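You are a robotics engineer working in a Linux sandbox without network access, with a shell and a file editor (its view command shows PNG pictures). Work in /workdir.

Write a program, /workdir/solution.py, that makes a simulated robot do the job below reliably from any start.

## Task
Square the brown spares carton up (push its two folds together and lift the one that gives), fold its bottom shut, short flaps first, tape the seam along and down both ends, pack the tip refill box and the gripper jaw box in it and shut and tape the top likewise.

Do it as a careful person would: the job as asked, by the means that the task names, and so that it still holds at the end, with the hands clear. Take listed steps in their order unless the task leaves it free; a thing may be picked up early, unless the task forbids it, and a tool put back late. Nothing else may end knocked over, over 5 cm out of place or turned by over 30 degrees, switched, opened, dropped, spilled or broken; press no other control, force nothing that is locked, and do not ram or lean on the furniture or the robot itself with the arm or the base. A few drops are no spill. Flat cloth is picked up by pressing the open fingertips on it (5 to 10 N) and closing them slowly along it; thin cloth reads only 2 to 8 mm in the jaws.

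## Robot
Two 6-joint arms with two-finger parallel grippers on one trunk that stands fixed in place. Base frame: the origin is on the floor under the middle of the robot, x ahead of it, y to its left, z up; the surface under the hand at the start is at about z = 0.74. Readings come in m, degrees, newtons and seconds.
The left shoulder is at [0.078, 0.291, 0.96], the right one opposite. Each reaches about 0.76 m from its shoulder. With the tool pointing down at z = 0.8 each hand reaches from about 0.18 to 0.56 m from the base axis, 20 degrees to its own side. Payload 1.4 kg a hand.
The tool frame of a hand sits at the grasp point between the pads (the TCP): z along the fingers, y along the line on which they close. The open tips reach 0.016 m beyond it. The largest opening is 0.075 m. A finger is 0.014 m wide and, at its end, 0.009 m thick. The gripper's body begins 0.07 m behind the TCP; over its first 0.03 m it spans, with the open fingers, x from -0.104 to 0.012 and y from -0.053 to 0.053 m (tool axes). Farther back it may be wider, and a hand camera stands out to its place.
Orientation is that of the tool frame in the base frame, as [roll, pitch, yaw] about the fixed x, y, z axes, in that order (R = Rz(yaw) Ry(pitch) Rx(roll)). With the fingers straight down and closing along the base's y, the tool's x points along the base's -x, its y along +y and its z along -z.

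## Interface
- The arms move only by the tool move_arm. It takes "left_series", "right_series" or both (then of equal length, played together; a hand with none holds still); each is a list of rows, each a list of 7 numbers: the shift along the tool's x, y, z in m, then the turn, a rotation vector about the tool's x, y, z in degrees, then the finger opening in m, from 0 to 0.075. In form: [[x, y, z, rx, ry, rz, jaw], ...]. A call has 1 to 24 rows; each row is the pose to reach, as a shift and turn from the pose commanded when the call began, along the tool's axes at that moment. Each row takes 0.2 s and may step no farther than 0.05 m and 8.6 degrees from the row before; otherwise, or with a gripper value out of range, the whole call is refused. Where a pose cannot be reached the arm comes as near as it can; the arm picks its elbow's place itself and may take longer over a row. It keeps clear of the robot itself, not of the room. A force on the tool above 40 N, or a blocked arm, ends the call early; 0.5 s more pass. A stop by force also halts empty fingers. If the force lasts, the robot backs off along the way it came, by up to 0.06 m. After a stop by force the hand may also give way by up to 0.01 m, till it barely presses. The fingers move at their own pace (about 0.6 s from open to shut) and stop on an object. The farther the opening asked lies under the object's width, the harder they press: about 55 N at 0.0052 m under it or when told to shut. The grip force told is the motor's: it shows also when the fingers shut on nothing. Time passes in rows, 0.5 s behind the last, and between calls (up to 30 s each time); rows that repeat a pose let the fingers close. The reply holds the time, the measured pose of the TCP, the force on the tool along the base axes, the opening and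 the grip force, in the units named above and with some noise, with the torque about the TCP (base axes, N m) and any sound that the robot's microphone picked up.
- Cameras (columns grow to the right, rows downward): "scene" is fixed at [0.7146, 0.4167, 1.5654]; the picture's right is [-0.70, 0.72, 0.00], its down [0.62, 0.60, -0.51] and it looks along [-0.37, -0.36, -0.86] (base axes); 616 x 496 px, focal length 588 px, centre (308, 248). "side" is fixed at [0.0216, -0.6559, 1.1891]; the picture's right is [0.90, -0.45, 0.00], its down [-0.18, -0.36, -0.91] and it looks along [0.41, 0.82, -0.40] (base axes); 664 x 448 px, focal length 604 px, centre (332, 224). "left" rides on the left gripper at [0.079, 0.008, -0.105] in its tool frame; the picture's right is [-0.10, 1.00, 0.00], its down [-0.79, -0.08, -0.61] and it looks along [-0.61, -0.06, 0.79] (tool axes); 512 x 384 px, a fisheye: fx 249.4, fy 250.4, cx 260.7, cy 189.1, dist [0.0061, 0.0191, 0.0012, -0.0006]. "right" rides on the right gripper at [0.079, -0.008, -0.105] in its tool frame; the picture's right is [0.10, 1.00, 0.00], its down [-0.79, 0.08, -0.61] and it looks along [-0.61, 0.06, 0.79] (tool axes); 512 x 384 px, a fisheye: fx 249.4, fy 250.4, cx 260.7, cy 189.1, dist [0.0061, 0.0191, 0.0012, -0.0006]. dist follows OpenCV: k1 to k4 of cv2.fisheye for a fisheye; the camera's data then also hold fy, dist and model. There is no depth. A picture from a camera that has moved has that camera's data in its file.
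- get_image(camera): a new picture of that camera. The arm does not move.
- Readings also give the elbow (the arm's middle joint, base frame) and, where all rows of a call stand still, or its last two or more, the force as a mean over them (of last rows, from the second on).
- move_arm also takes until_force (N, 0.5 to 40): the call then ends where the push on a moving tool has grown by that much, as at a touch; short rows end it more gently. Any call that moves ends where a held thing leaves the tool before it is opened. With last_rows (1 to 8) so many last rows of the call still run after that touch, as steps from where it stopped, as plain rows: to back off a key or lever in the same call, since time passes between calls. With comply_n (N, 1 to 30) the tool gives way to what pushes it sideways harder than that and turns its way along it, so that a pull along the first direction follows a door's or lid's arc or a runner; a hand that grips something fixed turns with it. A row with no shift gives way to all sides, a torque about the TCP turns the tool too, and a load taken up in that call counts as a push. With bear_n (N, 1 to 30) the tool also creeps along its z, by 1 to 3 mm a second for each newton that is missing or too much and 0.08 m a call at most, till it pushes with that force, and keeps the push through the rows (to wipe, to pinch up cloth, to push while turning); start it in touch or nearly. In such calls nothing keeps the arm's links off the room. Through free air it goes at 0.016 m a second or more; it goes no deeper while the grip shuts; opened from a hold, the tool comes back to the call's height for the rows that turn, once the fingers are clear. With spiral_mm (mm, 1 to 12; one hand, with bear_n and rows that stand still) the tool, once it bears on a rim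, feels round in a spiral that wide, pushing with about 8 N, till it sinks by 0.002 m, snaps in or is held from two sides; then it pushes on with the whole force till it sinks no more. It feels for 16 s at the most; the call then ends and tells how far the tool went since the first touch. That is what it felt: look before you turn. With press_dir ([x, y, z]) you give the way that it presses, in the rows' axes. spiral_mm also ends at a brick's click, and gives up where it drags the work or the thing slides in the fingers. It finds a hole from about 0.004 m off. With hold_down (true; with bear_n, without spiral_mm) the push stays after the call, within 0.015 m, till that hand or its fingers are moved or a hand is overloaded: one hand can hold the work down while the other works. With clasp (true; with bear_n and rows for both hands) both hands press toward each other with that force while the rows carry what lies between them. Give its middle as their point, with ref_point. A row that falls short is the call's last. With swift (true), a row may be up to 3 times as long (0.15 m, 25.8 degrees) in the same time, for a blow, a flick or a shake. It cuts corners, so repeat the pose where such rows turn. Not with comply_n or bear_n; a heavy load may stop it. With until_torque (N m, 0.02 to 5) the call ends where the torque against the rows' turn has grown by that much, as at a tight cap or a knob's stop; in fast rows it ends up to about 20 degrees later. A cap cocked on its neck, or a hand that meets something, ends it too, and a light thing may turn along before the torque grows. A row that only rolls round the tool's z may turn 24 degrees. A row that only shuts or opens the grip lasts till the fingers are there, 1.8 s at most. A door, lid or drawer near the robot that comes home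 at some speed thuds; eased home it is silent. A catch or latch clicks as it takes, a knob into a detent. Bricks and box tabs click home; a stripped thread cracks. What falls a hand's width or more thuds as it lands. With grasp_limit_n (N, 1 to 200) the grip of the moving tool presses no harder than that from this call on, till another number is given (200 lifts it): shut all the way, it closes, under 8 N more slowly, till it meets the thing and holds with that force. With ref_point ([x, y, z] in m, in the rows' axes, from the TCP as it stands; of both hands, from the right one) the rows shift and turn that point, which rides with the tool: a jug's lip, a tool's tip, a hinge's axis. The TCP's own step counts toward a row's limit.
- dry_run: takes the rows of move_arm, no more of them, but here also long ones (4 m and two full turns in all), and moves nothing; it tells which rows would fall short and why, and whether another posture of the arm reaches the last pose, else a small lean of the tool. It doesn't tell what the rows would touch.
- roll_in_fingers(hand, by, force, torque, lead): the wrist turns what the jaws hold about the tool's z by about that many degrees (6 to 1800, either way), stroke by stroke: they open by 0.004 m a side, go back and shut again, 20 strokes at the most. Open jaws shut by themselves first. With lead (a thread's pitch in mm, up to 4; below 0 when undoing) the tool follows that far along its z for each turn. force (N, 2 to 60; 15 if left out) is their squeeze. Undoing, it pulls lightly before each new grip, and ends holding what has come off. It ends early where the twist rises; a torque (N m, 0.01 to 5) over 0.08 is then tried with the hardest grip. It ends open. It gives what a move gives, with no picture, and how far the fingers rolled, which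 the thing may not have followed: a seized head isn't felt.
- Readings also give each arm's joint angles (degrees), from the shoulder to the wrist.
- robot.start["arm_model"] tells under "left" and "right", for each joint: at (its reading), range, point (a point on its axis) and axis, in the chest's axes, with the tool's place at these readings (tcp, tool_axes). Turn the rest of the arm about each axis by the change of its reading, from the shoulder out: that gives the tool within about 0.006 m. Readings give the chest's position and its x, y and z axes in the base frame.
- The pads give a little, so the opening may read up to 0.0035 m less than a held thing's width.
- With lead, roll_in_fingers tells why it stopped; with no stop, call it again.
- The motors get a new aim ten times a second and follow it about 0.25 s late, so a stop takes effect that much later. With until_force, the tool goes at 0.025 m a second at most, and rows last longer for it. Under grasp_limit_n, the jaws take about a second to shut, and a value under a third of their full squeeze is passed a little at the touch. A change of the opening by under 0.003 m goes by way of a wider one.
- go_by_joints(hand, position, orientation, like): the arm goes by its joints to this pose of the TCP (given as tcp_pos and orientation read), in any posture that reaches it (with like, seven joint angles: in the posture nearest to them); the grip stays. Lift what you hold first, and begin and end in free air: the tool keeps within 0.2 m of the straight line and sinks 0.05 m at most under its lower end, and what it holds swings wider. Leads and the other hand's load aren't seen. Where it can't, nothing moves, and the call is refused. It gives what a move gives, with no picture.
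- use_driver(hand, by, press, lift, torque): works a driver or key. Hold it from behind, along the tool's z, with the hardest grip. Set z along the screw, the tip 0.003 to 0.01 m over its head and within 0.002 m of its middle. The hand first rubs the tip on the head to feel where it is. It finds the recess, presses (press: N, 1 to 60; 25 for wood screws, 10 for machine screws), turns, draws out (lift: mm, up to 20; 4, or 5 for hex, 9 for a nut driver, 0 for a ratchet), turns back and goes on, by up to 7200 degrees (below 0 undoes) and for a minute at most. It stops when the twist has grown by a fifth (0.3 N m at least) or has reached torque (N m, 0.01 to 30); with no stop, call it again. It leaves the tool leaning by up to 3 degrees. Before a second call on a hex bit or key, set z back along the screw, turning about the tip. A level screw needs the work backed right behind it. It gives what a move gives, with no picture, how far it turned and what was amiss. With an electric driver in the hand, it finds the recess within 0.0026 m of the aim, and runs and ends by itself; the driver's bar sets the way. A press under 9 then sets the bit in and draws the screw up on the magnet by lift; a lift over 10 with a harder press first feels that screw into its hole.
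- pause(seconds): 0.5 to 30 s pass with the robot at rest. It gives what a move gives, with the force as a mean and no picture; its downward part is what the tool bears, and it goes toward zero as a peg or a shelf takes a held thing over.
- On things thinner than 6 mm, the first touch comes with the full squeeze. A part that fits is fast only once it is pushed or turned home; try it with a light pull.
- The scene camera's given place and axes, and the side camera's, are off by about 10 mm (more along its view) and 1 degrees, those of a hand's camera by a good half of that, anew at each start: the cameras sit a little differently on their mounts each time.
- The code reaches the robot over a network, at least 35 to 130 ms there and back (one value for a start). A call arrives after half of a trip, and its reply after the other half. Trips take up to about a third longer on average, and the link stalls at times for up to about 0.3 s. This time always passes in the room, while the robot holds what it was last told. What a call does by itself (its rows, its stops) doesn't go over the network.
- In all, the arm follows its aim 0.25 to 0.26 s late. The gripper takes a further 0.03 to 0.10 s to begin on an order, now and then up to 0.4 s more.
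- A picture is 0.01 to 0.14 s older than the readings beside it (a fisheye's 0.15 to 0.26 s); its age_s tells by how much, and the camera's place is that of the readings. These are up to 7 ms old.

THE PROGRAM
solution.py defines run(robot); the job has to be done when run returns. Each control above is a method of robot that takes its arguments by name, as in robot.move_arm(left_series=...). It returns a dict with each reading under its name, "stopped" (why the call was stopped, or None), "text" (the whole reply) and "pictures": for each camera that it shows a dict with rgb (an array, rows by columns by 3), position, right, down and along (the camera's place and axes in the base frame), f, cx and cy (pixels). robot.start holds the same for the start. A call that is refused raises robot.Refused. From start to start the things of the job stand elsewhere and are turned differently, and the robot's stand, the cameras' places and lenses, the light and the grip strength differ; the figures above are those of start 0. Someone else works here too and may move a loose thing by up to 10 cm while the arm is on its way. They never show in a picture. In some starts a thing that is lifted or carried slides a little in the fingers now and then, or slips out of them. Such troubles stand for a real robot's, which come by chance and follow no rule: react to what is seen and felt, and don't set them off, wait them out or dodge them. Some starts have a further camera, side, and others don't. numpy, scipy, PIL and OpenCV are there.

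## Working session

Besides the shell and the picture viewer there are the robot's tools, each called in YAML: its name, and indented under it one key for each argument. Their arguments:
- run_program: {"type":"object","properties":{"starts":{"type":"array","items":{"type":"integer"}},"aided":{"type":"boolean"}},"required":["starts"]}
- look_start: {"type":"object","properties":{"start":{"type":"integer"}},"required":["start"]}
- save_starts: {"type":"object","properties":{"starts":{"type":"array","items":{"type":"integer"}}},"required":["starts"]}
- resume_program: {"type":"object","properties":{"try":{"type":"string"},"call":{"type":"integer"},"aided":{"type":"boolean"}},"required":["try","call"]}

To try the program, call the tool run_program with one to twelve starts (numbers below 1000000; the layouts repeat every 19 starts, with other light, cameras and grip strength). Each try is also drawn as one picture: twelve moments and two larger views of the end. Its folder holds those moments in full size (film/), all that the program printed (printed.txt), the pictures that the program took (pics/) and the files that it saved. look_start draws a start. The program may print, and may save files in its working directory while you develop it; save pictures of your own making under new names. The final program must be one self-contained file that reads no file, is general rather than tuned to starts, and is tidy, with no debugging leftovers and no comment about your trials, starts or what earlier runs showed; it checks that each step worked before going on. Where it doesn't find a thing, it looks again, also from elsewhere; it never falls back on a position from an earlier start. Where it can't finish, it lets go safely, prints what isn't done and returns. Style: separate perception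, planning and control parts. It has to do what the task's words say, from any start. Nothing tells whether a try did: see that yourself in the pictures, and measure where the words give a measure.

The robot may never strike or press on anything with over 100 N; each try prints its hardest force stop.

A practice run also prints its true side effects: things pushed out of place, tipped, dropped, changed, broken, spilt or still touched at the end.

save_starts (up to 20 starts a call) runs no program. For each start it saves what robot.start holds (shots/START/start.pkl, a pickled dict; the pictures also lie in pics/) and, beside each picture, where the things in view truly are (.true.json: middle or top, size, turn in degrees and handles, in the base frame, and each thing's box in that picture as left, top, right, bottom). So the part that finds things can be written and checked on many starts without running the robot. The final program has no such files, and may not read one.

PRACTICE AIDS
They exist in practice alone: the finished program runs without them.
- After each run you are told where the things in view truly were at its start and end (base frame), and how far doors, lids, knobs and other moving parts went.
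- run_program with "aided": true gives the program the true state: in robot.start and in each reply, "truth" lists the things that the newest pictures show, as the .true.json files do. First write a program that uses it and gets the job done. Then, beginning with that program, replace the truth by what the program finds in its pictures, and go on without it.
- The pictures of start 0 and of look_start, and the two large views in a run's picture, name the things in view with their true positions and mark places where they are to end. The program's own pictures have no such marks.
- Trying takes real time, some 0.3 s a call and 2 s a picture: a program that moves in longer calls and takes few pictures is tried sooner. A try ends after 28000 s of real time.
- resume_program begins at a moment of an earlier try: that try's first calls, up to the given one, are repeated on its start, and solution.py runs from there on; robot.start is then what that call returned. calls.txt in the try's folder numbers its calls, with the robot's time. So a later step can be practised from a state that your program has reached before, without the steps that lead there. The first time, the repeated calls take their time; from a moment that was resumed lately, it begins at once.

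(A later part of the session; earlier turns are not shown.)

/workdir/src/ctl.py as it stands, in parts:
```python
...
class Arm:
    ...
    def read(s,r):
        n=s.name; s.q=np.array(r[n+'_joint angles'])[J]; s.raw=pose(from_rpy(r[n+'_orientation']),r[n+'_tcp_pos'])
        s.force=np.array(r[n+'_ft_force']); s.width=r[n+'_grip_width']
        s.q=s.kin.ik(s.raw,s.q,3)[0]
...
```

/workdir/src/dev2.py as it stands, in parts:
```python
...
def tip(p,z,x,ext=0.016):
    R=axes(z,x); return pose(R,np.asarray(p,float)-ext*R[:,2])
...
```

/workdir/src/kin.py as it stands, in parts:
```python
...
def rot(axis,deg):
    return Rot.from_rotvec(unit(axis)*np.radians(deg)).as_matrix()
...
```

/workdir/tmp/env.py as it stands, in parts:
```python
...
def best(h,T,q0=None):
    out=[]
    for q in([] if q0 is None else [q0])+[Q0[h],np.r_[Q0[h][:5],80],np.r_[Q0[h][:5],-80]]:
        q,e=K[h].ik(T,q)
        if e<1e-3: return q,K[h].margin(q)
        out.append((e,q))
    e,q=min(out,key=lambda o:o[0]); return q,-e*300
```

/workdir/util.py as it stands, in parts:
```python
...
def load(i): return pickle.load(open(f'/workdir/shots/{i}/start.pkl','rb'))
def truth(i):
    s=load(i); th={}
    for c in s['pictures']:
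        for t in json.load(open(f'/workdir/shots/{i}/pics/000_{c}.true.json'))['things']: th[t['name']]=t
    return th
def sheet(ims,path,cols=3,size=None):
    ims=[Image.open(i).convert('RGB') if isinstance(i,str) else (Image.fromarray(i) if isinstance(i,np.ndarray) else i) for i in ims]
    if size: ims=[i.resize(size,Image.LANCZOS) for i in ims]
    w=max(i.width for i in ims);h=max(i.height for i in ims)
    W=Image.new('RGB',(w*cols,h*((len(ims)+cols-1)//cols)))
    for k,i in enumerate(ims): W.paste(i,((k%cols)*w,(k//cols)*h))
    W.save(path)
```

```bash
cd /workdir && cat src/kin.py src/vis.py src/ctl.py
```

```text
import numpy as np
from scipy.spatial.transform import Rotation as Rot

def unit(v):
    v=np.asarray(v,float); return v/np.linalg.norm(v)
def rot(axis,deg):
    return Rot.from_rotvec(unit(axis)*np.radians(deg)).as_matrix()
def pose(R=np.eye(3),p=(0,0,0)):
    T=np.eye(4); T[:3,:3]=R; T[:3,3]=p; return T
def inv(T):
    return pose(T[:3,:3].T,-T[:3,:3].T@T[:3,3])
def rotvec(R): return Rot.from_matrix(R).as_rotvec()
def rpy(R): return Rot.from_matrix(R).as_euler('xyz',degrees=True)
def from_rpy(a): return Rot.from_euler('xyz',a,degrees=True).as_matrix()
def axes(z,x):
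    z=unit(z); x=np.asarray(x,float); x=unit(x-z*(x@z)); return np.column_stack([x,np.cross(z,x),z])
J=[0,1,3,4,5,6]
class Kin:
    def __init__(s,model,chest):
        s.at=np.array(model['at'])[J]; s.range=np.array(model['range'])[J]
        s.point=np.array(model['point'])[J]+chest; s.axis=np.array([unit(a) for a in np.array(model['axis'])[J]])
        A=np.array(model['tool_axes']); s.tool=pose(axes(A[2],A[0]),np.array(model['tcp'])+chest)
        s.K=[np.array([[0,-a[2],a[1]],[a[2],0,-a[0]],[-a[1],a[0],0]]) for a in s.axis]
    def chain(s,q):
        R=np.eye(3);p=np.zeros(3);P=[];A=[]
        for i in range(6):
            P.append(R@s.point[i]+p);A.append(R@s.axis[i])
            t=np.radians(q[i]-s.at[i]);K=s.K[i];r=np.eye(3)+np.sin(t)*K+(1-np.cos(t))*K@K
            p=p+R@(s.point[i]-r@s.point[i]);R=R@r
        return pose(R,p)@s.tool,np.array(P),np.array(A)
    def fk(s,q): return s.chain(q)[0]
    def jac(s,q):
        T,P,A=s.chain(q); return T,np.vstack([np.cross(A,T[:3,3]-P).T,A.T])
    def ik(s,T,q0,n=60):
        q=np.array(q0,float)
        for _ in range(n):
            F,Jm=s.jac(q); e=np.r_[T[:3,3]-F[:3,3],0.2*rotvec(T[:3,:3]@F[:3,:3].T)]
            if np.linalg.norm(e)<1e-4: break
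            Jm[3:]*=0.2
            d=np.degrees(np.linalg.solve(Jm.T@Jm+1e-4*np.eye(6),Jm.T@e)); d*=min(1,20/max(abs(d).max(),1e-9))
            q=np.clip(q+d,s.range[:,0],s.range[:,1])
        return q,np.linalg.norm(e)
    def margin(s,q): return min((q-s.range[:,0]).min(),(s.range[:,1]-q).min())
import cv2
class Cam:
    def __init__(s,p,T=None):
        s.rgb=p['rgb']; s.fx=p['f']; s.fy=p.get('fy',p['f']); s.c=np.array([p['cx'],p['cy']]); s.k=np.array(p['dist']) if 'dist' in p else None
        s.T=pose(axes(p['along'],p['right']),p['position']) if T is None else T
    def project(s,P,T=None):
        T=s.T if T is None else T
        X=(np.atleast_2d(P)-T[:3,3])@T[:3,:3]
        if s.k is None: n=X[:,:2]/np.maximum(X[:,2:],1e-3)
        else:
            r=np.hypot(X[:,0],X[:,1])+1e-12; t=np.minimum(np.arctan2(r,X[:,2]),1.7); t2=t*t
            n=X[:,:2]*(t*(1+t2*(s.k[0]+t2*(s.k[1]+t2*(s.k[2]+t2*s.k[3]))))/r)[:,None]
        return n*[s.fx,s.fy]+s.c
    def rays(s,px,T=None):
        T=s.T if T is None else T
        n=(np.atleast_2d(px)-s.c)/[s.fx,s.fy]
        if s.k is None: X=np.c_[n,np.ones(len(n))]; X/=np.linalg.norm(X,axis=1)[:,None]
        else:
            r=np.hypot(n[:,0],n[:,1])+1e-12; t=r.copy()
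            for _ in range(8): t2=t*t; t=r/(1+t2*(s.k[0]+t2*(s.k[1]+t2*(s.k[2]+t2*s.k[3]))))
            X=np.c_[n*(np.sin(t)/r)[:,None],np.cos(t)]
        return X@T[:3,:3].T
    def on_plane(s,px,z,T=None):
        T=s.T if T is None else T
        d=s.rays(px,T); return T[:3,3]+d*((z-T[2,3])/d[:,2])[:,None]
def sample(img,px):
    from scipy.ndimage import map_coordinates
    return map_coordinates(img,[px[...,1],px[...,0]],order=1,mode='nearest')
def twist(x): return pose(Rot.from_rotvec(x[3:6]).as_matrix(),x[:3])
def apply(T,P): return np.asarray(P)@T[:3,:3].T+T[:3,3]
HANDS=('left','right')
STIFFNESS=np.array([75.,85,80,10,12,10])
FRICTION=np.array([0.35,1.1,1.0,1.35,1.15,1.35])
BACKLASH=np.array([0.15,0,0,0.5,0.35,0.65])
class W:
    """A waypoint: tool pose, force to exert (at a point given in tool axes) and jaw opening."""
    def __init__(s,T=None,F=(0,0,0),jaw=None,at=(0,0,0.012),M=(0,0,0)):
        s.T=T; s.F=np.asarray(F,float); s.jaw=jaw; s.at=np.asarray(at,float); s.M=np.asarray(M,float)
def between(A,B,f):
    return pose(A[:3,:3]@Rot.from_rotvec(f*rotvec(A[:3,:3].T@B[:3,:3])).as_matrix(),A[:3,3]+f*(B[:3,3]-A[:3,3]))
def gap(A,B): return np.linalg.norm(A[:3,3]-B[:3,3]),np.degrees(np.linalg.norm(rotvec(A[:3,:3].T@B[:3,:3])))
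class Arm:
    def __init__(s,name,kin,reply):
        s.name=name; s.kin=kin; s.offset=np.zeros(6); s.load=(0,np.zeros(3)); s.read(reply); s.jaw=min(0.075,s.width); s.resync()
    def read(s,r):
        n=s.name; s.q=np.array(r[n+'_joint angles'])[J]; s.raw=pose(from_rpy(r[n+'_orientation']),r[n+'_tcp_pos'])
        s.force=np.array(r[n+'_ft_force']); s.width=r[n+'_grip_width']
        s.q=s.kin.ik(s.raw,s.q,3)[0]
    @property
    def T(s): return s.kin.fk(s.q+s.offset-BACKLASH*s.way)
    def resync(s):
        s.way=np.zeros(6); s.cmd=s.raw.copy(); s.aim=s.T; s.q_aim=s.q.copy(); s.wrench=np.zeros(6); s.trim=np.zeros(6)
    def command(s,T,wrench):
        q,miss=s.kin.ik(T,s.q_aim+s.offset); q=q-s.offset
        s.way=np.clip(s.way+(q-s.q_aim)/0.4,-1,1); s.q_aim=q; s.aim=T; s.wrench=wrench; s.miss=max(s.miss,miss)
        lift=np.array([0,0,s.load[0]]); wrench=wrench+np.r_[lift,np.cross(T[:3,:3]@s.load[1],lift)]
        bend=np.degrees(s.kin.jac(q)[1].T@wrench/STIFFNESS)
        return s.kin.fk(np.clip(q+bend+(FRICTION+BACKLASH)*s.way+s.trim,s.kin.range[:,0]+2,s.kin.range[:,1]-2))
class Rig:
    def __init__(s,robot,start=None):
        s.robot=robot; s.last=robot.start; start=start or robot.start
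        s.arm={h:Arm(h,Kin(start['arm_model'][h],np.array(start['chest position'])),s.last) for h in HANDS}
    def take(s,reply):
        s.last=reply
        for a in s.arm.values(): a.read(reply)
    def go(s,left=None,right=None,speed=0.15,turn=None,rows=1,hold=0,**options):
        paths={h:[w if isinstance(w,W) else W(w) for w in (p if isinstance(p,list) else [p])] for h,p in(('left',left),('right',right)) if p is not None}
        step=0.2*speed; turn=turn or min(6.0,max(2.0,200*step)); plan={h:[] for h in paths}
        for h in paths: s.arm[h].miss=0
        for i in range(max(map(len,paths.values()))):
            legs={}; n=rows
            for h,p in paths.items():
                a=s.arm[h]; w=p[min(i,len(p)-1)]; T=a.aim if w.T is None else w.T
                wrench=np.r_[w.F,np.cross(T[:3,:3]@w.at,w.F)+w.M]; legs[h]=(a.aim,T,a.wrench,wrench); d,r=gap(a.aim,T)
                n=max(n,int(np.ceil(d/step-0.01)),int(np.ceil(r/turn-0.01)),int(np.ceil(np.linalg.norm((wrench-a.wrench)[:3])/4)))
                if w.jaw is not None: a.jaw=w.jaw
                if d>0.004 or r>2: a.trim=np.zeros(6)
            for h,(A,B,wa,wb) in legs.items():
                plan[h]+=[(s.arm[h].command(between(A,B,k/n),wa+(wb-wa)*k/n),s.arm[h].jaw) for k in range(1,n+1)]
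        for h in plan:
            plan[h]+=[plan[h][-1]]*hold
            if s.arm[h].miss>0.004: print('out of reach',h,round(s.arm[h].miss,3),s.arm[h].q_aim.round())
        return s.play(plan,**options)
    def play(s,plan,**options):
        fine={h:[] for h in plan}; before={h:s.arm[h].cmd for h in plan}
        for i in range(len(next(iter(plan.values())))):
            n=max(int(max(d/0.047,r/8.2))+1 for d,r in(gap(before[h],plan[h][i][0]) for h in plan))
            for h in plan:
                T,jaw=plan[h][i]; fine[h]+=[(between(before[h],T,k/n),jaw) for k in range(1,n+1)]; before[h]=T
        total=len(next(iter(fine.values())))
        for i in range(0,total,24):
            series={}
            for h in fine:
                back=inv(s.arm[h].cmd)
                series[h+'_series']=[[*map(float,(back@T)[:3,3]),*map(float,np.degrees(rotvec((back@T)[:3,:3]))),float(jaw)] for T,jaw in fine[h][i:i+24]]
                s.arm[h].cmd=fine[h][i:i+24][-1][0]
            reply=s.robot.move_arm(**series,**options)
            if reply['stopped'] or 'out of reach' in reply['text']:
                print('STOP',(reply['stopped'] or '')[:200])
                for h in fine: s.arm[h].read(reply); s.arm[h].resync()
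                s.take(reply)
                for h in fine: s.anchor(h)
                return False
            s.take(reply)
        return True
    def anchor(s,h):
        a=s.arm[h]; a.resync(); a.miss=0; a.cmd=a.command(a.aim,a.wrench)
        try: s.take(s.robot.go_by_joints(hand=h,position=[*map(float,a.cmd[:3,3])],orientation=[*map(float,rpy(a.cmd[:3,:3]))],like=[*map(float,np.insert(a.q,2,0))]))
        except s.robot.Refused: a.cmd=a.raw.copy()
    def settle(s,*hands,tol=0.002,tries=3):
        for _ in range(tries):
            off=[h for h in hands if gap(s.arm[h].T@pose(p=(0,0,0.014)),s.arm[h].aim@pose(p=(0,0,0.014)))[0]>tol]
            if not off: return
            plan={}
            for h in off:
                a=s.arm[h]; e=a.q_aim-a.q+BACKLASH*a.way; move=abs(e)>[0.12,0.15,0.15,0.3,0.3,0.6]
                a.trim=np.where(move,np.where(np.sign(e)*a.way>0.9,a.trim+0.7*e,0),a.trim); a.way=np.where(move,np.sign(e),a.way)
                plan[h]=[(a.command(a.aim,a.wrench),a.jaw)]
            s.play(plan)
    def pause(s,t): s.take(s.robot.pause(seconds=t))
```

```bash
cd /workdir && cat src/model.py src/dev2.py exp7.py exp8.py mock.py mk.sh
```

```text
TABLE=0.74
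LONG,WIDE,BOARD,FLAP,SLOT=0.21,0.14,0.0039,0.0712,0.003
SIDES=('front','right','back','left'); ENDS={'bottom':-1,'top':1}
RIM={'front':0.0507,'back':0.0507,'left':0.0468,'right':0.0468}
class Carton:
    """Axes: x along the long walls to the right wall, y to the top end, z from the front wall to the back wall."""
    def __init__(s,T,wall=90.,flaps=None):
        s.T=T; s.wall=wall; s.flaps={(e,n):0. for e in ENDS for n in SIDES}; s.flaps.update(flaps or {})
    def side(s,n):
        "middle of the inner face, direction along it, outward normal, half length (carton axes)"
        a=np.radians(s.wall); w=np.array([np.cos(a),0,np.sin(a)]); X=np.array([1.,0,0]); k=1 if n in('back','right') else -1
        if n in('front','back'): return k*w*WIDE/2,X,np.array([0,0,k*1.]),LONG/2
        return k*X*LONG/2,w,k*np.array([w[2],0,-w[0]]),WIDE/2
    def panels(s):
        "name -> middle of the inner face, two half axes, outward normal (carton axes)"
        out={}; Y=np.array([0,1.,0])
        for n in SIDES:
            m,t,o,h=s.side(n); out['wall',n]=(m,t*h,Y*RIM[n],o)
            for e,k in ENDS.items():
                f=np.radians(s.flaps[e,n]); d=k*Y*np.cos(f)-o*np.sin(f)
                out[e,n]=(m+k*Y*RIM[n]+d*FLAP/2,t*(h-SLOT),d*FLAP/2,o*np.cos(f)+k*Y*np.sin(f))
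        return out
import pickle,time,glob,copy
from PIL import Image
np.set_printoptions(precision=3,suppress=True,linewidth=170)
KEEP=('cmd','aim','q_aim','way','wrench','trim','jaw','offset','load')
class Dev(Rig):
    def __init__(s,robot):
        Rig.__init__(s,robot,robot.start if 'arm_model' in robot.start else pickle.load(open('/workdir/shots/0/start.pkl','rb'))); s.log=[]; s.n=0; s.mem={}
        if s.last['t']>0:
            e=[e for e in pickle.load(open(f'/workdir/runs/{RESUME}/log.pkl','rb')) if e['t']<=s.last['t']+0.05][-1]
            for h in HANDS: s.arm[h].__dict__.update(e['arms'][h])
            s.mem=e['mem']; s.log=[e]
    def take(s,r):
        Rig.take(s,r)
        s.log.append(dict(arms={h:{k:copy.copy(getattr(s.arm[h],k)) for k in KEEP} for h in HANDS},mem=copy.deepcopy(s.mem),cmd={h:s.arm[h].aim for h in HANDS},**{k:v for k,v in r.items() if k!='pictures'})); pickle.dump(s.log,open('log.pkl','wb'))
        x=[l for l in r['text'].split('\n') if not l.startswith(('left_','right_','chest','t:','left joints','right joints','stop'))]
        if x: print(x)
    def pic(s,*cams):
        for cam in cams:
            r=s.robot.get_image(camera=cam); p=r['pictures'][cam]; name=f'{s.n:02d}_{cam}'; s.n+=1
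            Image.fromarray(p['rgb']).save(name+'.png')
            pickle.dump(dict(pic=p,last={k:v for k,v in s.last.items() if k!='pictures'},truth=r.get('truth'),arms=s.log[-1]['arms'] if s.log else None),open(name+'.pkl','wb'))
            if 'truth' in r: s.last=dict(s.last,truth=r['truth'])
    def show(s,*hands):
        print(' | '.join(f"{h[0]} {np.round(1000*a.T[:3,3]).astype(int)} e{np.round(1000*(a.T-a.aim)[:3,3]).astype(int)} a{gap(a.T,a.aim)[1]:.0f} F{np.round(a.force).astype(int)} w{1000*a.width:.0f}" for h in hands or HANDS for a in [s.arm[h]]))
def down(x,y,z,yaw=0,pitch=0,roll=0):
    return pose(rot([0,0,1],yaw)@rot([0,1,0],-pitch)@rot([1,0,0],roll)@np.diag([-1.,1,-1]),[x,y,z])
def tr(r): return {t['name'].replace('brown spares carton','c').strip():t for t in r.get('truth',[])}
def cstate(r,tag=''):
    t=tr(r); s=tag
    if 'c' in t: s+=f" C{t['c']['centre']} y{t['c']['yaw']:.0f} t{t['c']['tilt']}"
    for n in('right wall','left wall'):
        if 'c '+n in t: s+=f" {n[0]}w{t['c '+n]['now']:.0f}"
    for e in('bottom','top'):
        s+=' '+e[0].upper()+':'+','.join(f"{n[0]}{t[k]['now']:.0f}" for n in('left','right','front','back') for k in [f'c {n} {e} flap'] if k in t)
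    print(s)
def gstate(r,tag=''):
    g=tr(r).get('blue tape gun'); print(tag,'gun',{k:v for k,v in g.items() if k in('centre','yaw','tilt','handles','size')} if g else None,[ (n,t) for n,t in tr(r).items() if 'tape' in n and n!='blue tape gun'])
def shift(T,d): 
    T=T.copy(); T[:3,3]+=d; return T
def tip(p,z,x,ext=0.016):
    R=axes(z,x); return pose(R,np.asarray(p,float)-ext*R[:,2])
Z=np.array([0,0,1.])
def txt(r): print([l for l in r['text'].split('\n') if not l.startswith(('left','right','chest','t:'))])
def gun_grasp(tilt=20,along=0.195):
    h=unit([-0.113,0.994,0]); p=np.array([0.007,0.167,-0.003])+h*(along-0.167); s,k=np.sin(np.radians(tilt)),np.cos(np.radians(tilt))
    return pose(axes(-Z*k-h*s,-h),p)
def gun_up(p,lean=0,yaw=0):
    "roller at p, leading toward +y (yaw 0); lean>0: handle toward leading side"
    return pose(rot(Z,yaw)@rot([1,0,0],-lean)@np.column_stack([[0,-1,0],[0,0,1],[-1,0,0]]),p)
OFFSETS={1:([1,-.1,.7,-1.4,2.1,-1.8],[-.3,1.2,-1,2,1.6,-.7]),12:([.1,.1,.7,-.4,1,-1.6],[.3,.8,-.3,-.4,1.2,-2.4])}
def true_carton(r,old=None):
    t=tr(r); C=Carton(np.eye(4),old.wall if old else 2.,old.flaps if old else None); P=[];Q=[]
    for n in('left','right'):
        if f'c {n} wall' in t: C.wall=t[f'c {n} wall']['now']
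    if 'c back wall' in t: C.wall=180-t['c back wall']['now']
    for k in C.flaps:
        if f'c {k[1]} {k[0]} flap' in t: C.flaps[k]=t[f'c {k[1]} {k[0]} flap']['now']
    for k,(m,a,b,o) in C.panels().items():
        name='c' if k==('wall','front') else f'c {k[1]} wall' if k[0]=='wall' else f'c {k[1]} {k[0]} flap'
        if name in t: P.append(m+o*BOARD/2); Q.append(t[name]['centre'])
    if len(P)<3: print('few parts',len(P)); return old
    P=np.array(P);Q=np.array(Q); R=Rot.align_vectors(Q-Q.mean(0),P-P.mean(0))[0].as_matrix(); C.T=pose(R,Q.mean(0)-R@P.mean(0)); C.err=abs(apply(C.T,P)-Q).max()
    return C
def cshow(C,tag=''):
    R=C.T[:3,:3]; print(tag,np.round(1000*C.T[:3,3]).astype(int),f"yaw{np.degrees(np.arctan2(R[1,0],R[0,0])):.0f} uz{R[2,0]:.2f} v{np.round(R[:,1],2)} wall{C.wall:.0f}",*[e[0].upper()+':'+','.join(f'{n[0]}{C.flaps[e,n]:.0f}' for n in SIDES) for e in ENDS])
def see(d,tag='',cam='scene'):
    if cam: d.pic(cam)
    old=d.mem.get('C'); C=true_carton(d.last,Carton(*old) if old else None); d.mem['C']=(C.T,C.wall,dict(C.flaps)); cshow(C,tag)
    if d.log: d.log[-1]['mem']=copy.deepcopy(d.mem); pickle.dump(d.log,open('log.pkl','wb'))
    return C
def run(robot):
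    d=Dev(robot); d.arm['left'].offset,d.arm['right'].offset=map(np.array,OFFSETS[1])
    for a in d.arm.values(): a.aim=a.T
    C=see(d,'start',None); u=unit(C.T[:3,0]*[1,1,0]); v=np.cross(Z,u)
    c=apply(C.T,C.side('front')[0]); c[2]=TABLE
    def H(tilt,sg,du,z,jaw=0):
        s,k=np.sin(np.radians(tilt)),np.cos(np.radians(tilt))
        return tip(c+u*du+Z*z+(sg*u*k+Z*s)*jaw/2,sg*u*s-Z*k,-v)
    L=lambda du,z:H(30,1,du,z); R=lambda du,z:H(30,-1,du,z,0.03)
    d.go([W(L(-0.125,0.1),jaw=0),L(-0.125,0.03)],[W(R(0.265,0.1),jaw=0.03),R(0.265,0.03)]); d.show()
    for h in(0.005,0.003,0.007,0.001):
        d.go(W(L(-0.125,0),-4*Z),W(R(0.265,0),-4*Z),speed=0.05)
        zl=(d.arm['left'].T-L(0,0))[2,3]; zr=(d.arm['right'].T-R(0,0))[2,3]; print('touch',round(zl,4),round(zr,4))
        d.go(right=R(0.265,zr+h),speed=0.03)
        d.go(W(L(-0.103,zl),-3*Z+2*u),W(R(0.243,zr+h),-2*u),speed=0.02)
        ul=(d.arm['left'].T-L(0,0))[:3,3]@u; ur=(d.arm['right'].T-R(0,0))[:3,3]@u; z0=(d.arm['right'].T-R(0,0))[2,3]; print('meet',round(ul,4),round(ur,4),'h',round(z0-zr,4))
        for N,z in((8,0.0),(10,0.04),(14,0.04),(18,0.04),(22,0.04),(26,0.04),(30,0.04)):
            d.go(W(L(ul,zl),N*u-(3+N*z/0.35)*Z),W(R(ur-z*z/0.7,z0+z),-N*u+(N*z/0.35+0.5 if z else 0)*Z),speed=0.04)
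            C=true_carton(d.last)
            if C.wall>8: break
        d.show(); C=see(d,f'N{N}',None)
        if C.wall>8: break
        d.go(W(L(ul,zl),8*u),W(R(ur,z0),-8*u),speed=0.05)
        d.go(L(-0.125,0.01),R(0.265,0.01),speed=0.05)
    d.pic('scene','side')
RESUME='020_start1'
def tool_on(T,local): return T@local
def run(robot):
    d=Dev(robot); C=see(d,'start',None); u=unit(C.T[:3,0]*[1,1,0]); v=np.cross(Z,u); L,R=d.arm['left'],d.arm['right']
    d.go(W(shift(L.aim,-0.03*u+0.06*Z),jaw=0.06),W(shift(R.aim,0.04*u+0.01*Z),jaw=0)); d.pause(3); C=see(d,'free')
    u=unit(C.T[:3,0]*[1,1,0]); v=np.cross(Z,u); A=pose(np.c_[u,v,Z],C.T[:3,3]); b=np.radians(33); X=np.array([1.,0,0]); r=unit([0,1,-1.])
    left=lambda A,g:A@tip(-X*(0.109+g),X*np.cos(b)+r*np.sin(b),-(X*np.sin(b)-r*np.cos(b)))
    def right(A,g):
        u=A[:3,0]; return tip(A[:3,3]+u*(0.109+g),-u*0.7-Z*0.7,-np.cross(Z,u))
    both=lambda A,g,N:(W(left(A,g),N*A[:3,0]),W(right(A,g),-N*A[:3,0]))
    d.go(*both(shift(A,0.05*Z),0.04,0)); d.go(*both(A,0.03,0)); d.settle(*HANDS); d.go(*both(A,0.005,0),speed=0.03); d.go(*both(A,0.005,8),speed=0.03); d.show(); see(d,'clasped')
    def carry(path):
        p=[both(B,0.005,8) for B in path]; d.go([w[0] for w in p],[w[1] for w in p],speed=0.06,turn=4); d.show()
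    yaw0=np.degrees(np.arctan2(u[1],u[0])); at=lambda p,yaw,roll:pose(rot(Z,yaw)@rot(X,-roll),p)
    carry([shift(A,0.03*Z)]); see(d,'lifted')
    carry([at([0.41,0.02,0.88],-90,15),at([0.40,0,0.91],-75,45)]); see(d,'half')
    carry([at([0.39,-0.02,0.90],-60,70),at([0.39,-0.02,0.885],-50,90)]); see(d,'up')
    B=at([0.39,-0.02,0.86],-50,90); carry([B]); see(d,'down')
    d.go(*both(B,0.005,0),speed=0.03); d.go(*both(B,0.04,0),speed=0.05); see(d,'released'); d.pause(5); see(d,'5s','side')
import sys,os,runpy,copy; sys.path.insert(0,'/workdir/src')
from kin import *; from util import *
class Mock:
    class Refused(Exception): pass
    def __init__(s,i):
        s.start=load(i); s.start['truth']=list(truth(i).values())
        if len(sys.argv)>2:
            L=pickle.load(open(f'/workdir/runs/{sys.argv[2]}/log.pkl','rb')); e=[e for e in L if len(sys.argv)<4 or e['t']<=float(sys.argv[3])+0.05][-1]; s.start.update(e)
        s.cur=dict(s.start); s.n=0
        s.k={h:Kin(s.start['arm_model'][h],np.array(s.start['chest position'])) for h in('left','right')}
        s.cmd={h:pose(from_rpy(s.start[h+'_orientation']),s.start[h+'_tcp_pos']) for h in s.k}
        if len(sys.argv)>2: s.cmd={h:e['arms'][h]['cmd'] for h in s.k}
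    def move_arm(s,**kw):
        s.cur=dict(s.cur,pictures={}); s.n+=1
        for h in s.k:
            rows=kw.get(h+'_series')
            if not rows: continue
            q=np.array(s.cur[h+'_joint angles'])[J]; P=np.eye(4); worst=0
            for r in rows:
                D=pose(Rot.from_rotvec(r[3:6],degrees=True).as_matrix(),r[:3]); E=inv(P)@D; P=D
                if np.linalg.norm(E[:3,3])>0.05 or np.degrees(np.linalg.norm(rotvec(E[:3,:3])))>8.6: print('MOCK row too long',s.n)
                q,e=s.k[h].ik(s.cmd[h]@D,q); worst=max(worst,e)
            lowest=s.k[h].margin(q)
            if worst>2e-3: print('MOCK unreachable',s.n,h,round(worst,3),q.round())
            s.cmd[h]=T=s.cmd[h]@D
            s.cur.update({h+'_tcp_pos':list(T[:3,3]),h+'_orientation':list(rpy(T[:3,:3])),h+'_joint angles':list(np.insert(q,2,0)),h+'_grip_width':r[6]})
        s.cur['t']+=0.5+0.2*len(rows or kw['left_series']); return s.cur
    def get_image(s,camera): return dict(s.cur,pictures={camera:s.start['pictures'][camera]})
    def go_by_joints(s,hand,position,orientation,like): s.cmd[hand]=pose(from_rpy(orientation),position); return s.cur
    def pause(s,seconds): return s.cur
os.makedirs('/tmp/mock',exist_ok=True); os.chdir('/tmp/mock')
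m=Mock(int(sys.argv[1])); runpy.run_path('/workdir/solution.py')['run'](m); print('mock ok',m.n,m.cur['t'])
#!/bin/bash
cd /workdir; cat src/kin.py src/vis.py src/ctl.py src/model.py src/dev2.py "$@" > solution.py
```

View /workdir/start0/pics/000_scene.png

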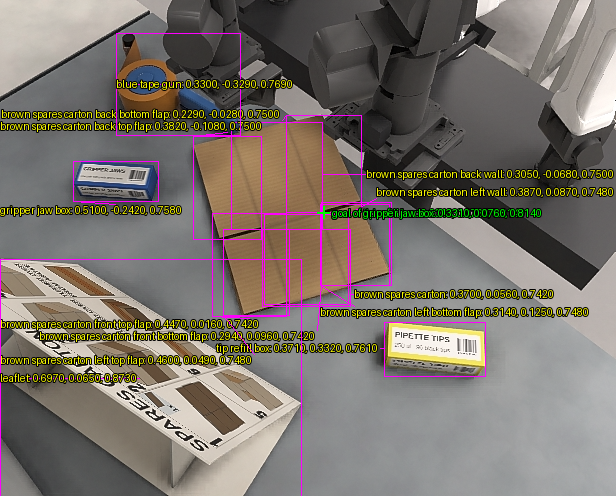

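```bash
cd /workdir && cat sh.py lg.py util.py tmp/env.py; ls runs runs/020_start1; cat runs/020_start1/printed.txt | tail -30; tail -5 runs/020_start1/calls.txt
```

```text
import sys,glob
from util import *
d=sorted(glob.glob('runs/*'))[-1] if len(sys.argv)<2 or sys.argv[1]=='-' else glob.glob('runs/'+sys.argv[1]+'*')[0]
f=sorted(glob.glob(d+'/[0-9][0-9]_*.png'))
if len(sys.argv)>2: f=[f[int(i)] for i in sys.argv[2].split(',')]
print(d,len(f))
ims=[]
for p in f:
    im=Image.open(p).convert('RGB'); im=im.resize((512,int(512*im.height/im.width)),Image.LANCZOS); ImageDraw.Draw(im).text((5,5),p.split('/')[-1],fill='red'); ims.append(im)
sheet(ims,'tmp/a.png',2 if len(f) in(2,4) else min(3,len(f)) if len(f)<10 else 4)
import sys,glob,pickle; sys.path.insert(0,'src')
from kin import *
d=sorted(glob.glob('runs/*'))[-1] if sys.argv[1]=='-' else glob.glob('runs/'+sys.argv[1]+'*')[0]
L=pickle.load(open(d+'/log.pkl','rb'))
for i,e in list(enumerate(L))[int(sys.argv[2]):int(sys.argv[3])]:
    s=f"{i} t{e['t']:.0f}"
    for h in('left','right'):
        M=pose(from_rpy(e[h+'_orientation']),e[h+'_tcp_pos']);C=e['cmd'][h]
        s+=f" | {np.round(M[:3,3]*1000).astype(int)} e{np.round(1000*(M-C)[:3,3]).astype(int)} a{np.degrees(np.linalg.norm(rotvec(M[:3,:3]@C[:3,:3].T))):.0f} F{np.round(e[h+'_ft_force']).astype(int)}"
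        if len(sys.argv)>4: s+=f" q{np.round(np.array(e[h+'_joint angles'])[J]).astype(int)}"
    print(s,[l[:260] for l in e['text'].split('\n') if not l.startswith(('left_','right_','chest','t:','left joints','right joints'))] or '')
import pickle,json,numpy as np,cv2
from PIL import Image, ImageDraw
def load(i): return pickle.load(open(f'/workdir/shots/{i}/start.pkl','rb'))
def truth(i):
    s=load(i); th={}
    for c in s['pictures']:
        for t in json.load(open(f'/workdir/shots/{i}/pics/000_{c}.true.json'))['things']: th[t['name']]=t
    return th
def sheet(ims,path,cols=3,size=None):
    ims=[Image.open(i).convert('RGB') if isinstance(i,str) else (Image.fromarray(i) if isinstance(i,np.ndarray) else i) for i in ims]
    if size: ims=[i.resize(size,Image.LANCZOS) for i in ims]
    w=max(i.width for i in ims);h=max(i.height for i in ims)
    W=Image.new('RGB',(w*cols,h*((len(ims)+cols-1)//cols)))
    for k,i in enumerate(ims): W.paste(i,((k%cols)*w,(k//cols)*h))
    W.save(path)
import sys,pickle,glob; sys.path.insert(0,'/workdir'); sys.path.insert(0,'/workdir/src')
exec(''.join(open('/workdir/src/'+f).read() for f in('kin.py','vis.py','ctl.py','model.py','dev2.py')))
from util import load,truth,sheet
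S0=load(0); K={h:Kin(S0['arm_model'][h],np.array(S0['chest position'])) for h in HANDS}
Q0={h:np.array(S0[h+'_joint angles'])[J] for h in HANDS}
def best(h,T,q0=None):
    out=[]
    for q in([] if q0 is None else [q0])+[Q0[h],np.r_[Q0[h][:5],80],np.r_[Q0[h][:5],-80]]:
        q,e=K[h].ik(T,q)
        if e<1e-3: return q,K[h].margin(q)
        out.append((e,q))
    e,q=min(out,key=lambda o:o[0]); return q,-e*300
runs:
002_start0
003_start17
004_start17
005_start17
006_start13
007_start13
008_start1
008_start12
009_start1
009_start12
010_start13
011_start13
012_start1
013_start1
014_start1
015_start1
016_start1
017_start1
017_start12
018_start1
019_start1
020_start1

runs/020_start1:
00_scene.pkl
00_scene.png
01_side.pkl
01_side.png
calls.txt
film
film.png
log.pkl
pics
printed.txt
solution.py
start [462  45 812] yaw-106 uz0.00 v[ 0.96 -0.28 -0.  ] wall78 B:f1,r0,b-0,l-0 T:f1,r0,b-1,l1
tips [-0.245 -0.014  0.003] [ 0.033 -0.012 -0.045]
l [508 214 766] e[14  9  6] a6 F[-4  0  0] w0 | r [ 389 -168  821] e[ 5 15 31] a7 F[0 0 0] w30
30 [463  45 812] yaw-106 uz0.00 v[ 0.96 -0.28 -0.  ] wall78 B:f1,r0,b-0,l-0 T:f1,r0,b-1,l1
l [511 217 767] e[17 12  6] a7 F[-1  0  1] w0 | r [ 390 -153  840] e[ 0  8 21] a3 F[ 0  0 -1] w30
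45 [463  45 812] yaw-106 uz0.00 v[ 0.96 -0.28 -0.  ] wall78 B:f1,r0,b-0,l-0 T:f1,r0,b-1,l1
l [518 230 771] e[24 25 11] a9 F[-4  0  2] w0 | r [ 399 -128  859] e[ 1  5 18] a2 F[0 0 0] w30
60 [463  45 812] yaw-106 uz0.00 v[ 0.96 -0.28 -0.  ] wall78 B:f1,r0,b-0,l-0 T:f1,r0,b-1,l1
l [520 231 771] e[25 25 11] a10 F[-4  0  0] w0 | r [404 -97 870] e[-3  4 14] a2 F[-2 -1  0] w30
75 [463  45 812] yaw-106 uz-0.00 v[ 0.96 -0.28 -0.  ] wall78 B:f1,r0,b-0,l-0 T:f1,r0,b-1,l1
l [523 234 770] e[28 27 11] a10 F[-2  0  0] w0 | r [416 -61 873] e[-1  5 13] a2 F[-2 -1  0] w30
90 [472  70 814] yaw-106 uz-0.00 v[ 0.96 -0.28  0.  ] wall89 B:f1,r0,b-0,l-0 T:f1,r0,b-1,l1
STOP 
['left hand out of reach, approached as far as the arm can: row 4 (row 4: joint 4 at its end (1 is at the shoulder); short by 0.003 m and 0.0 degrees)']
l [526 237 771] e[2 0 2] a1 F[-1  1  1] w0 | r [421 -39 868] e[ 0 -1  0] a0 F[0 0 0] w30
100 [480  90 814] yaw-107 uz0.00 v[ 0.96 -0.29  0.  ] wall91 B:f1,r0,b-0,l-0 T:f1,r0,b-1,l1
58 81.1 s go_by_joints
59 82.0 s go_by_joints
60 83.6 s pause
61 83.8 s get_image
62 84.3 s get_image
```

```bash
cd /workdir && sed -i "s/s.start.update(e)/s.start.update({k:v for k,v in e.items() if k not in('arms','mem','cmd')})/" mock.py && sed -i 's/d.go(W(shift(L.aim,-0.03\*u+0.06\*Z),jaw=0.06)/d.go(W(shift(L.aim,-0.02*u-0.04*v+0.06*Z),jaw=0.06)/' exp8.py && ./mk.sh exp8.py && python3 mock.py 1 020_start1
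```

```text
start [480  90 814] yaw-107 uz0.00 v[ 0.96 -0.29  0.  ] wall91 B:f1,r0,b-0,l-0 T:f1,r0,b-1,l1
free [480  90 814] yaw-107 uz0.00 v[ 0.96 -0.29  0.  ] wall91 B:f1,r0,b-0,l-0 T:f1,r0,b-1,l1
out of reach left 0.111 [ -12.   43.   87.   59.   21. -116.]
out of reach left 0.106 [ -11.   48.   92.   47.   21. -116.]
out of reach left 0.095 [  -8.   45.   99.   36.   21. -116.]
out of reach left 0.073 [  -8.   45.   99.   36.   21. -116.]
l [477 186 817] e[-34 -28  -3] a23 F[-1  1  1] w60 | r [454  -4 840] e[11 26 15] a5 F[0 0 0] w0
clasped [480  90 814] yaw-107 uz0.00 v[ 0.96 -0.29  0.  ] wall91 B:f1,r0,b-0,l-0 T:f1,r0,b-1,l1
out of reach left 0.073 [  -8.   41.   97.   41.   21. -116.]
l [481 186 854] e[-30 -28   4] a24 F[-1  1  1] w60 | r [454  -4 886] e[12 26 31] a6 F[0 0 0] w0
lifted [480  90 814] yaw-107 uz0.00 v[ 0.96 -0.29  0.  ] wall91 B:f1,r0,b-0,l-0 T:f1,r0,b-1,l1
out of reach left 0.051 [ 12.  -0. 131.  14.  40. -44.]
l [374 104 944] e[  7 -20  26] a6 F[-1  1  1] w60 | r [420 -97 930] e[-12  24   9] a6 F[0 0 0] w0
half [480  90 814] yaw-107 uz0.00 v[ 0.96 -0.29  0.  ] wall91 B:f1,r0,b-0,l-0 T:f1,r0,b-1,l1
out of reach right 0.117 [ 13.  65.  32.  84.  49. -31.]
l [330  77 902] e[17 -5 11] a5 F[-1  1  1] w60 | r [462 -81 874] e[ -9  35 -22] a14 F[0 0 0] w0
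up [480  90 814] yaw-107 uz0.00 v[ 0.96 -0.29  0.  ] wall91 B:f1,r0,b-0,l-0 T:f1,r0,b-1,l1
out of reach right 0.11 [ 13.  68.  32.  85.  49. -32.]
l [331  77 878] e[18 -5 12] a6 F[-1  1  1] w60 | r [459 -83 850] e[-12  33 -21] a11 F[0 0 0] w0
down [480  90 814] yaw-107 uz0.00 v[ 0.96 -0.29  0.  ] wall91 B:f1,r0,b-0,l-0 T:f1,r0,b-1,l1
out of reach right 0.102 [ 13.  68.  32.  85.  49. -32.]
out of reach right 0.104 [ 10.  68.  32.  82.  50. -35.]
released [480  90 814] yaw-107 uz0.00 v[ 0.96 -0.29  0.  ] wall91 B:f1,r0,b-0,l-0 T:f1,r0,b-1,l1
5s [480  90 814] yaw-107 uz0.00 v[ 0.96 -0.29  0.  ] wall91 B:f1,r0,b-0,l-0 T:f1,r0,b-1,l1
mock ok 14 107.4
```

```bash
cd /workdir && python3 -c "
from util import *
ims=[]
for i in (1,13,17,5):
    ims.append(load(i)['pictures']['side']['rgb'])
sheet(ims,'tmp/a.png',2)
print(json.dumps([t for t in truth(0).values() if 'carton' not in t['name'] or t['name'] in('brown spares carton','brown spares carton left wall','brown spares carton left top flap','brown spares carton front top flap')]))
"; ls pics | head
```

```text
[{"name": "brown spares carton", "centre": [0.37, 0.056, 0.742], "size": [0.21, 0.101, 0.004], "yaw": -118.0, "tilt": 0, "foot_top_z": [0.74, 0.744]}, {"name": "tip refill box", "centre": [0.371, 0.332, 0.761], "size": [0.135, 0.052, 0.042], "yaw": 128.0, "tilt": 0, "foot_top_z": [0.74, 0.782], "box": [230, 183, 300, 225]}, {"name": "gripper jaw box", "centre": [0.51, -0.242, 0.758], "size": [0.125, 0.05, 0.036], "yaw": 130.0, "tilt": 0, "foot_top_z": [0.74, 0.776], "box": [482, 318, 600, 392]}, {"name": "brown spares carton front top flap", "centre": [0.447, 0.016, 0.742], "handles": [[0.471, 0.003, 0.742]], "moves": "turns", "axis": [-0.46, -0.89, 0.0], "pivot": [0.415, 0.032, 0.742], "now": 0.0, "shut_open": [90.0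, 0.0], "box": [399, 248, 408, 286]}, {"name": "brown spares carton left wall", "centre": [0.387, 0.087, 0.748], "moves": "turns", "axis": [-0.89, 0.46, 0.0], "pivot": [0.354, 0.025, 0.749], "now": 2.0, "shut_open": [90.0, 0.0], "box": [293, 243, 358, 284]}, {"name": "brown spares carton left top flap", "centre": [0.46, 0.049, 0.748], "handles": [[0.484, 0.036, 0.748]], "moves": "turns", "axis": [0.46, 0.89, -0.03], "pivot": [0.428, 0.065, 0.748], "now": 0.0, "shut_open": [90.0, 0.0], "box": [356, 245, 406, 286]}, {"name": "blue tape gun", "centre": [0.33, -0.329, 0.769], "size": [0.307, 0.125, 0.058], "yaw": -82.0, "tilt": 0, "foot_top_z": [0.74, 0.798], "handles": [[0.3, -0.239, 0.769]], "box": [348, 352, 568, 448]}, {"name": "leaflet", "centre": [0.697, 0.065, 0.873], "size": [0.42, 0.193, 0.265], "yaw": -77.0, "tilt": 0, "foot_top_z": [0.74, 1.005], "box": [370, 64, 664, 306]}]
```

View /workdir/tmp/a.png

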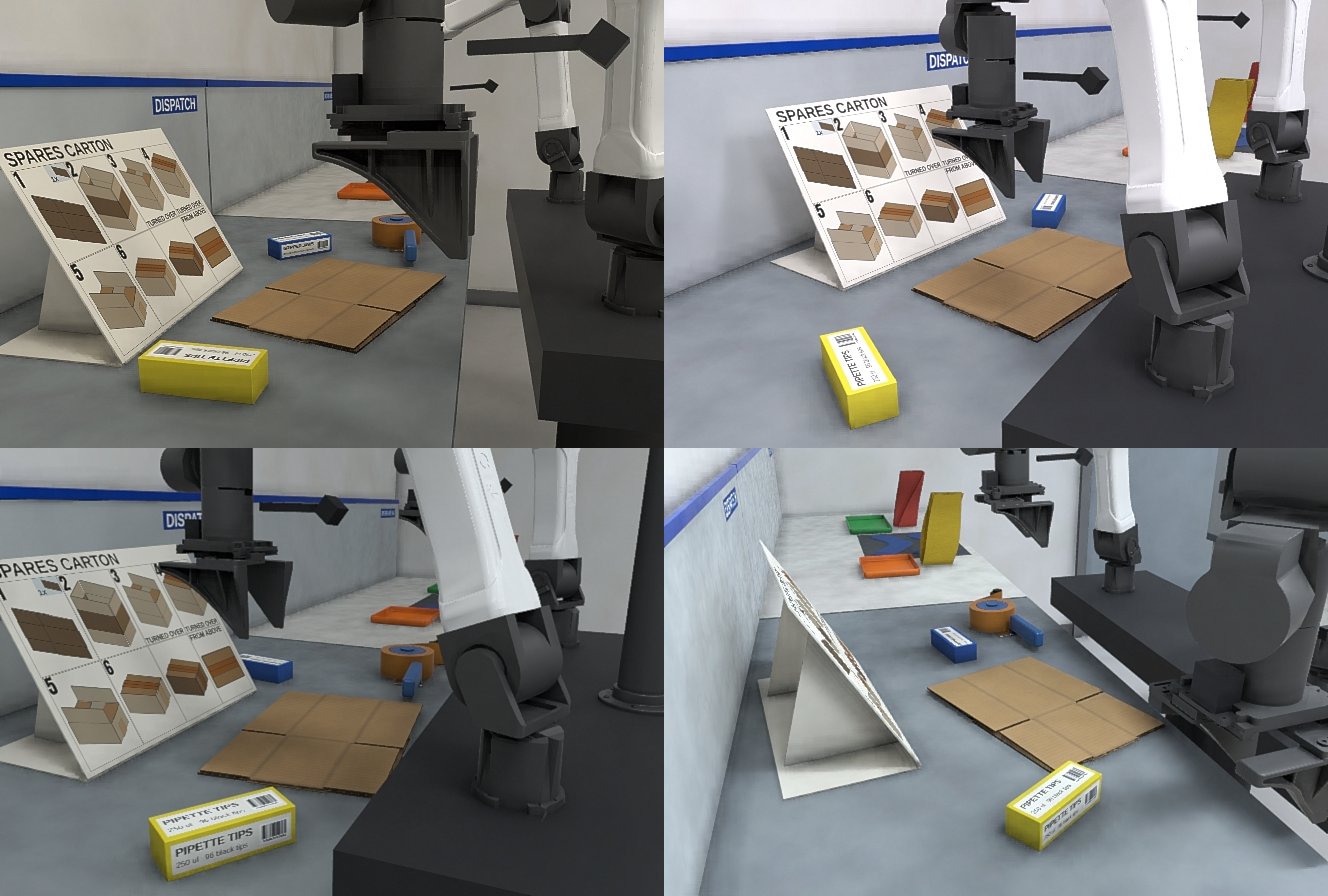

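```bash
cd /workdir && cat > tmp/scan3.py <<'E'
exec(open('/workdir/tmp/env.py').read())
import itertools
X=np.array([1.,0,0])
def hand(h,c,yaw,beta,rho,cam):
    u=rot(Z,yaw)@X; v=np.cross(Z,u); s=1 if h=='left' else -1; n=s*u
    r=-Z*np.cos(np.radians(rho))+v*np.sin(np.radians(rho)); b=np.radians(beta)
    return tip(c-n*0.109,n*np.cos(b)+r*np.sin(b),cam*(n*np.sin(b)-r*np.cos(b)))
for cam,beta in((-1,33),(-1,20),(1,45),(1,30),(1,15)):
  for x in(0.30,0.35,0.40):
    for yaw in(-90,):
        row=[]
        for rho in range(-90,121,15):
            q,m=best('left',hand('left',np.array([x,0,0.85]),yaw,beta,rho,cam)); row.append(m)
        print('cam',cam,'b',beta,'x',x,np.round(row).astype(int))
for rho in(-45,0,45,90): print(rho,best('left',hand('left',np.array([.35,0,0.85]),-90,33,rho,-1))[0].round(),best('left',hand('left',np.array([.35,0,0.85]),-90,40,rho,1))[0].round())
E
python3 tmp/scan3.py
```

```text
cam -1 b 33 x 0.3 [-84 -26   2  20  27  30  32  20   8  -6 -20 -89 -85 -70 -57]
cam -1 b 33 x 0.35 [-78 -74 -15  10  27  30  33  31  19   9  -2 -60 -99 -91 -85]
cam -1 b 33 x 0.4 [ -68  -56  -57   -3   20   30   32   35   31   20   12  -35  -91 -101 -101]
cam -1 b 20 x 0.3 [-38 -11  10  14  16  17  20  17   8   0 -27 -79 -84 -80 -75]
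cam -1 b 20 x 0.35 [-76 -29  -1  15  16  17  19  21  20  12  -4 -52 -92 -91 -88]
cam -1 b 20 x 0.4 [ -74  -65  -19    8   16   17   19   20   22   24   11  -22  -65 -108 -102]
cam 1 b 45 x 0.3 [ -36  -14    4   19   20   19   18   17   11    3  -13  -70 -107  -54  -58]
cam 1 b 45 x 0.35 [ -70  -32   -8   11   21   20   19   19   20   14    6  -41  -89 -146  -76]
cam 1 b 45 x 0.4 [ -78  -75  -27    1   20   21   21   21   21   22   18  -15  -60 -107 -150]
cam 1 b 30 x 0.3 [ -18   -1   13   25   24   23   23   22   15   10   -6  -43  -78 -114 -103]
cam 1 b 30 x 0.35 [ -33  -14    4   20   24   24   24   24   24   22   10  -19  -51  -87 -122]
cam 1 b 30 x 0.4 [-56 -30  -8  10  25  24  24  24  25  25  21  -2 -30 -59 -92]
cam 1 b 15 x 0.3 [ -5   9  12  12  13  13  13  13  13  14   2 -19 -41 -64 -89]
cam 1 b 15 x 0.35 [-16   0  12  13  13  13  13  13  13  14  14  -5 -25 -46 -68]
cam 1 b 15 x 0.4 [-29 -12   4  13  13  13  13  13  13  13  14   6 -13 -32 -51]
-45 [  9.  48.  87.  78.  27. -76.] [ 4. 48. 99. 74. 37. 94.]
0 [ 12.  13. 130.  19.  35. -69.] [  5.  23. 131.  20.  40.  97.]
45 [ 18.   7. 166. -52.  47. -73.] [  6.  23. 159. -51.  44.  96.]
90 [-15.  80. 166. -88.   2. 118.] [  6.  62. 175. -88.  45.  89.]
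```

```bash
cd /workdir && cat tmp/top.py && python3 tmp/top.py
```

```text
import sys; sys.path.insert(0,'/workdir'); sys.path.insert(0,'/workdir/src')
from util import *
S=420
def px(p): return (int(200-p[1]*S*0.8),int(260-(p[0]-0.1)*S*0.8))
ims=[]
for i in range(19):
    t=truth(i); im=Image.new('RGB',(400,270),'white'); d=ImageDraw.Draw(im)
    def rect(c,yaw,a,b,col):
        u=np.array([np.cos(np.radians(yaw)),np.sin(np.radians(yaw))]); v=np.array([-u[1],u[0]]); c=np.array(c[:2])
        d.polygon([px(c+u*x+v*y) for x,y in((a[0],b[0]),(a[1],b[0]),(a[1],b[1]),(a[0],b[1]))],outline=col)
    for y in np.arange(-0.5,0.51,0.1): d.line([px((0.1,y)),px((0.9,y))],fill=(230,230,230) if abs(y)>0.01 else (150,150,150))
    for x in np.arange(0.2,0.81,0.1): d.line([px((x,-0.6)),px((x,0.6))],fill=(230,230,230))
    for n,o in t.items():
        if n=='brown spares carton': rect(o['centre'],o['yaw'],(-0.105,0.245),(-0.122,0.122),'brown'); rect(o['centre'],o['yaw'],(-0.105,0.105),(-0.05,0.05),'brown')
        elif n in('tip refill box','gripper jaw box','leaflet'):
            s=o['size']; rect(o['centre'],o['yaw'],(-s[0]/2,s[0]/2),(-s[1]/2,s[1]/2),{'t':'orange','g':'blue','l':'black'}[n[0]])
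        elif n=='blue tape gun':
            G=np.array(o['centre'][:2])+[-0.031,-0.147]; c=px(G+[0.044,0.113]); r=0.054*S*0.8
            d.ellipse([c[0]-r,c[1]-r,c[0]+r,c[1]+r],outline='green'); d.line([px(G),px(G+[0.007,0.167]),px(G+[-0.0075,0.295])],fill='green',width=6)
        elif 'carton' not in n: d.text(px(o.get('centre',o.get('top'))),n,fill='red')
    d.text((5,5),f"{i} {list(load(i)['pictures'])}",fill='black'); ims.append(im)
sheet(ims,'tmp/a.png',5)
```

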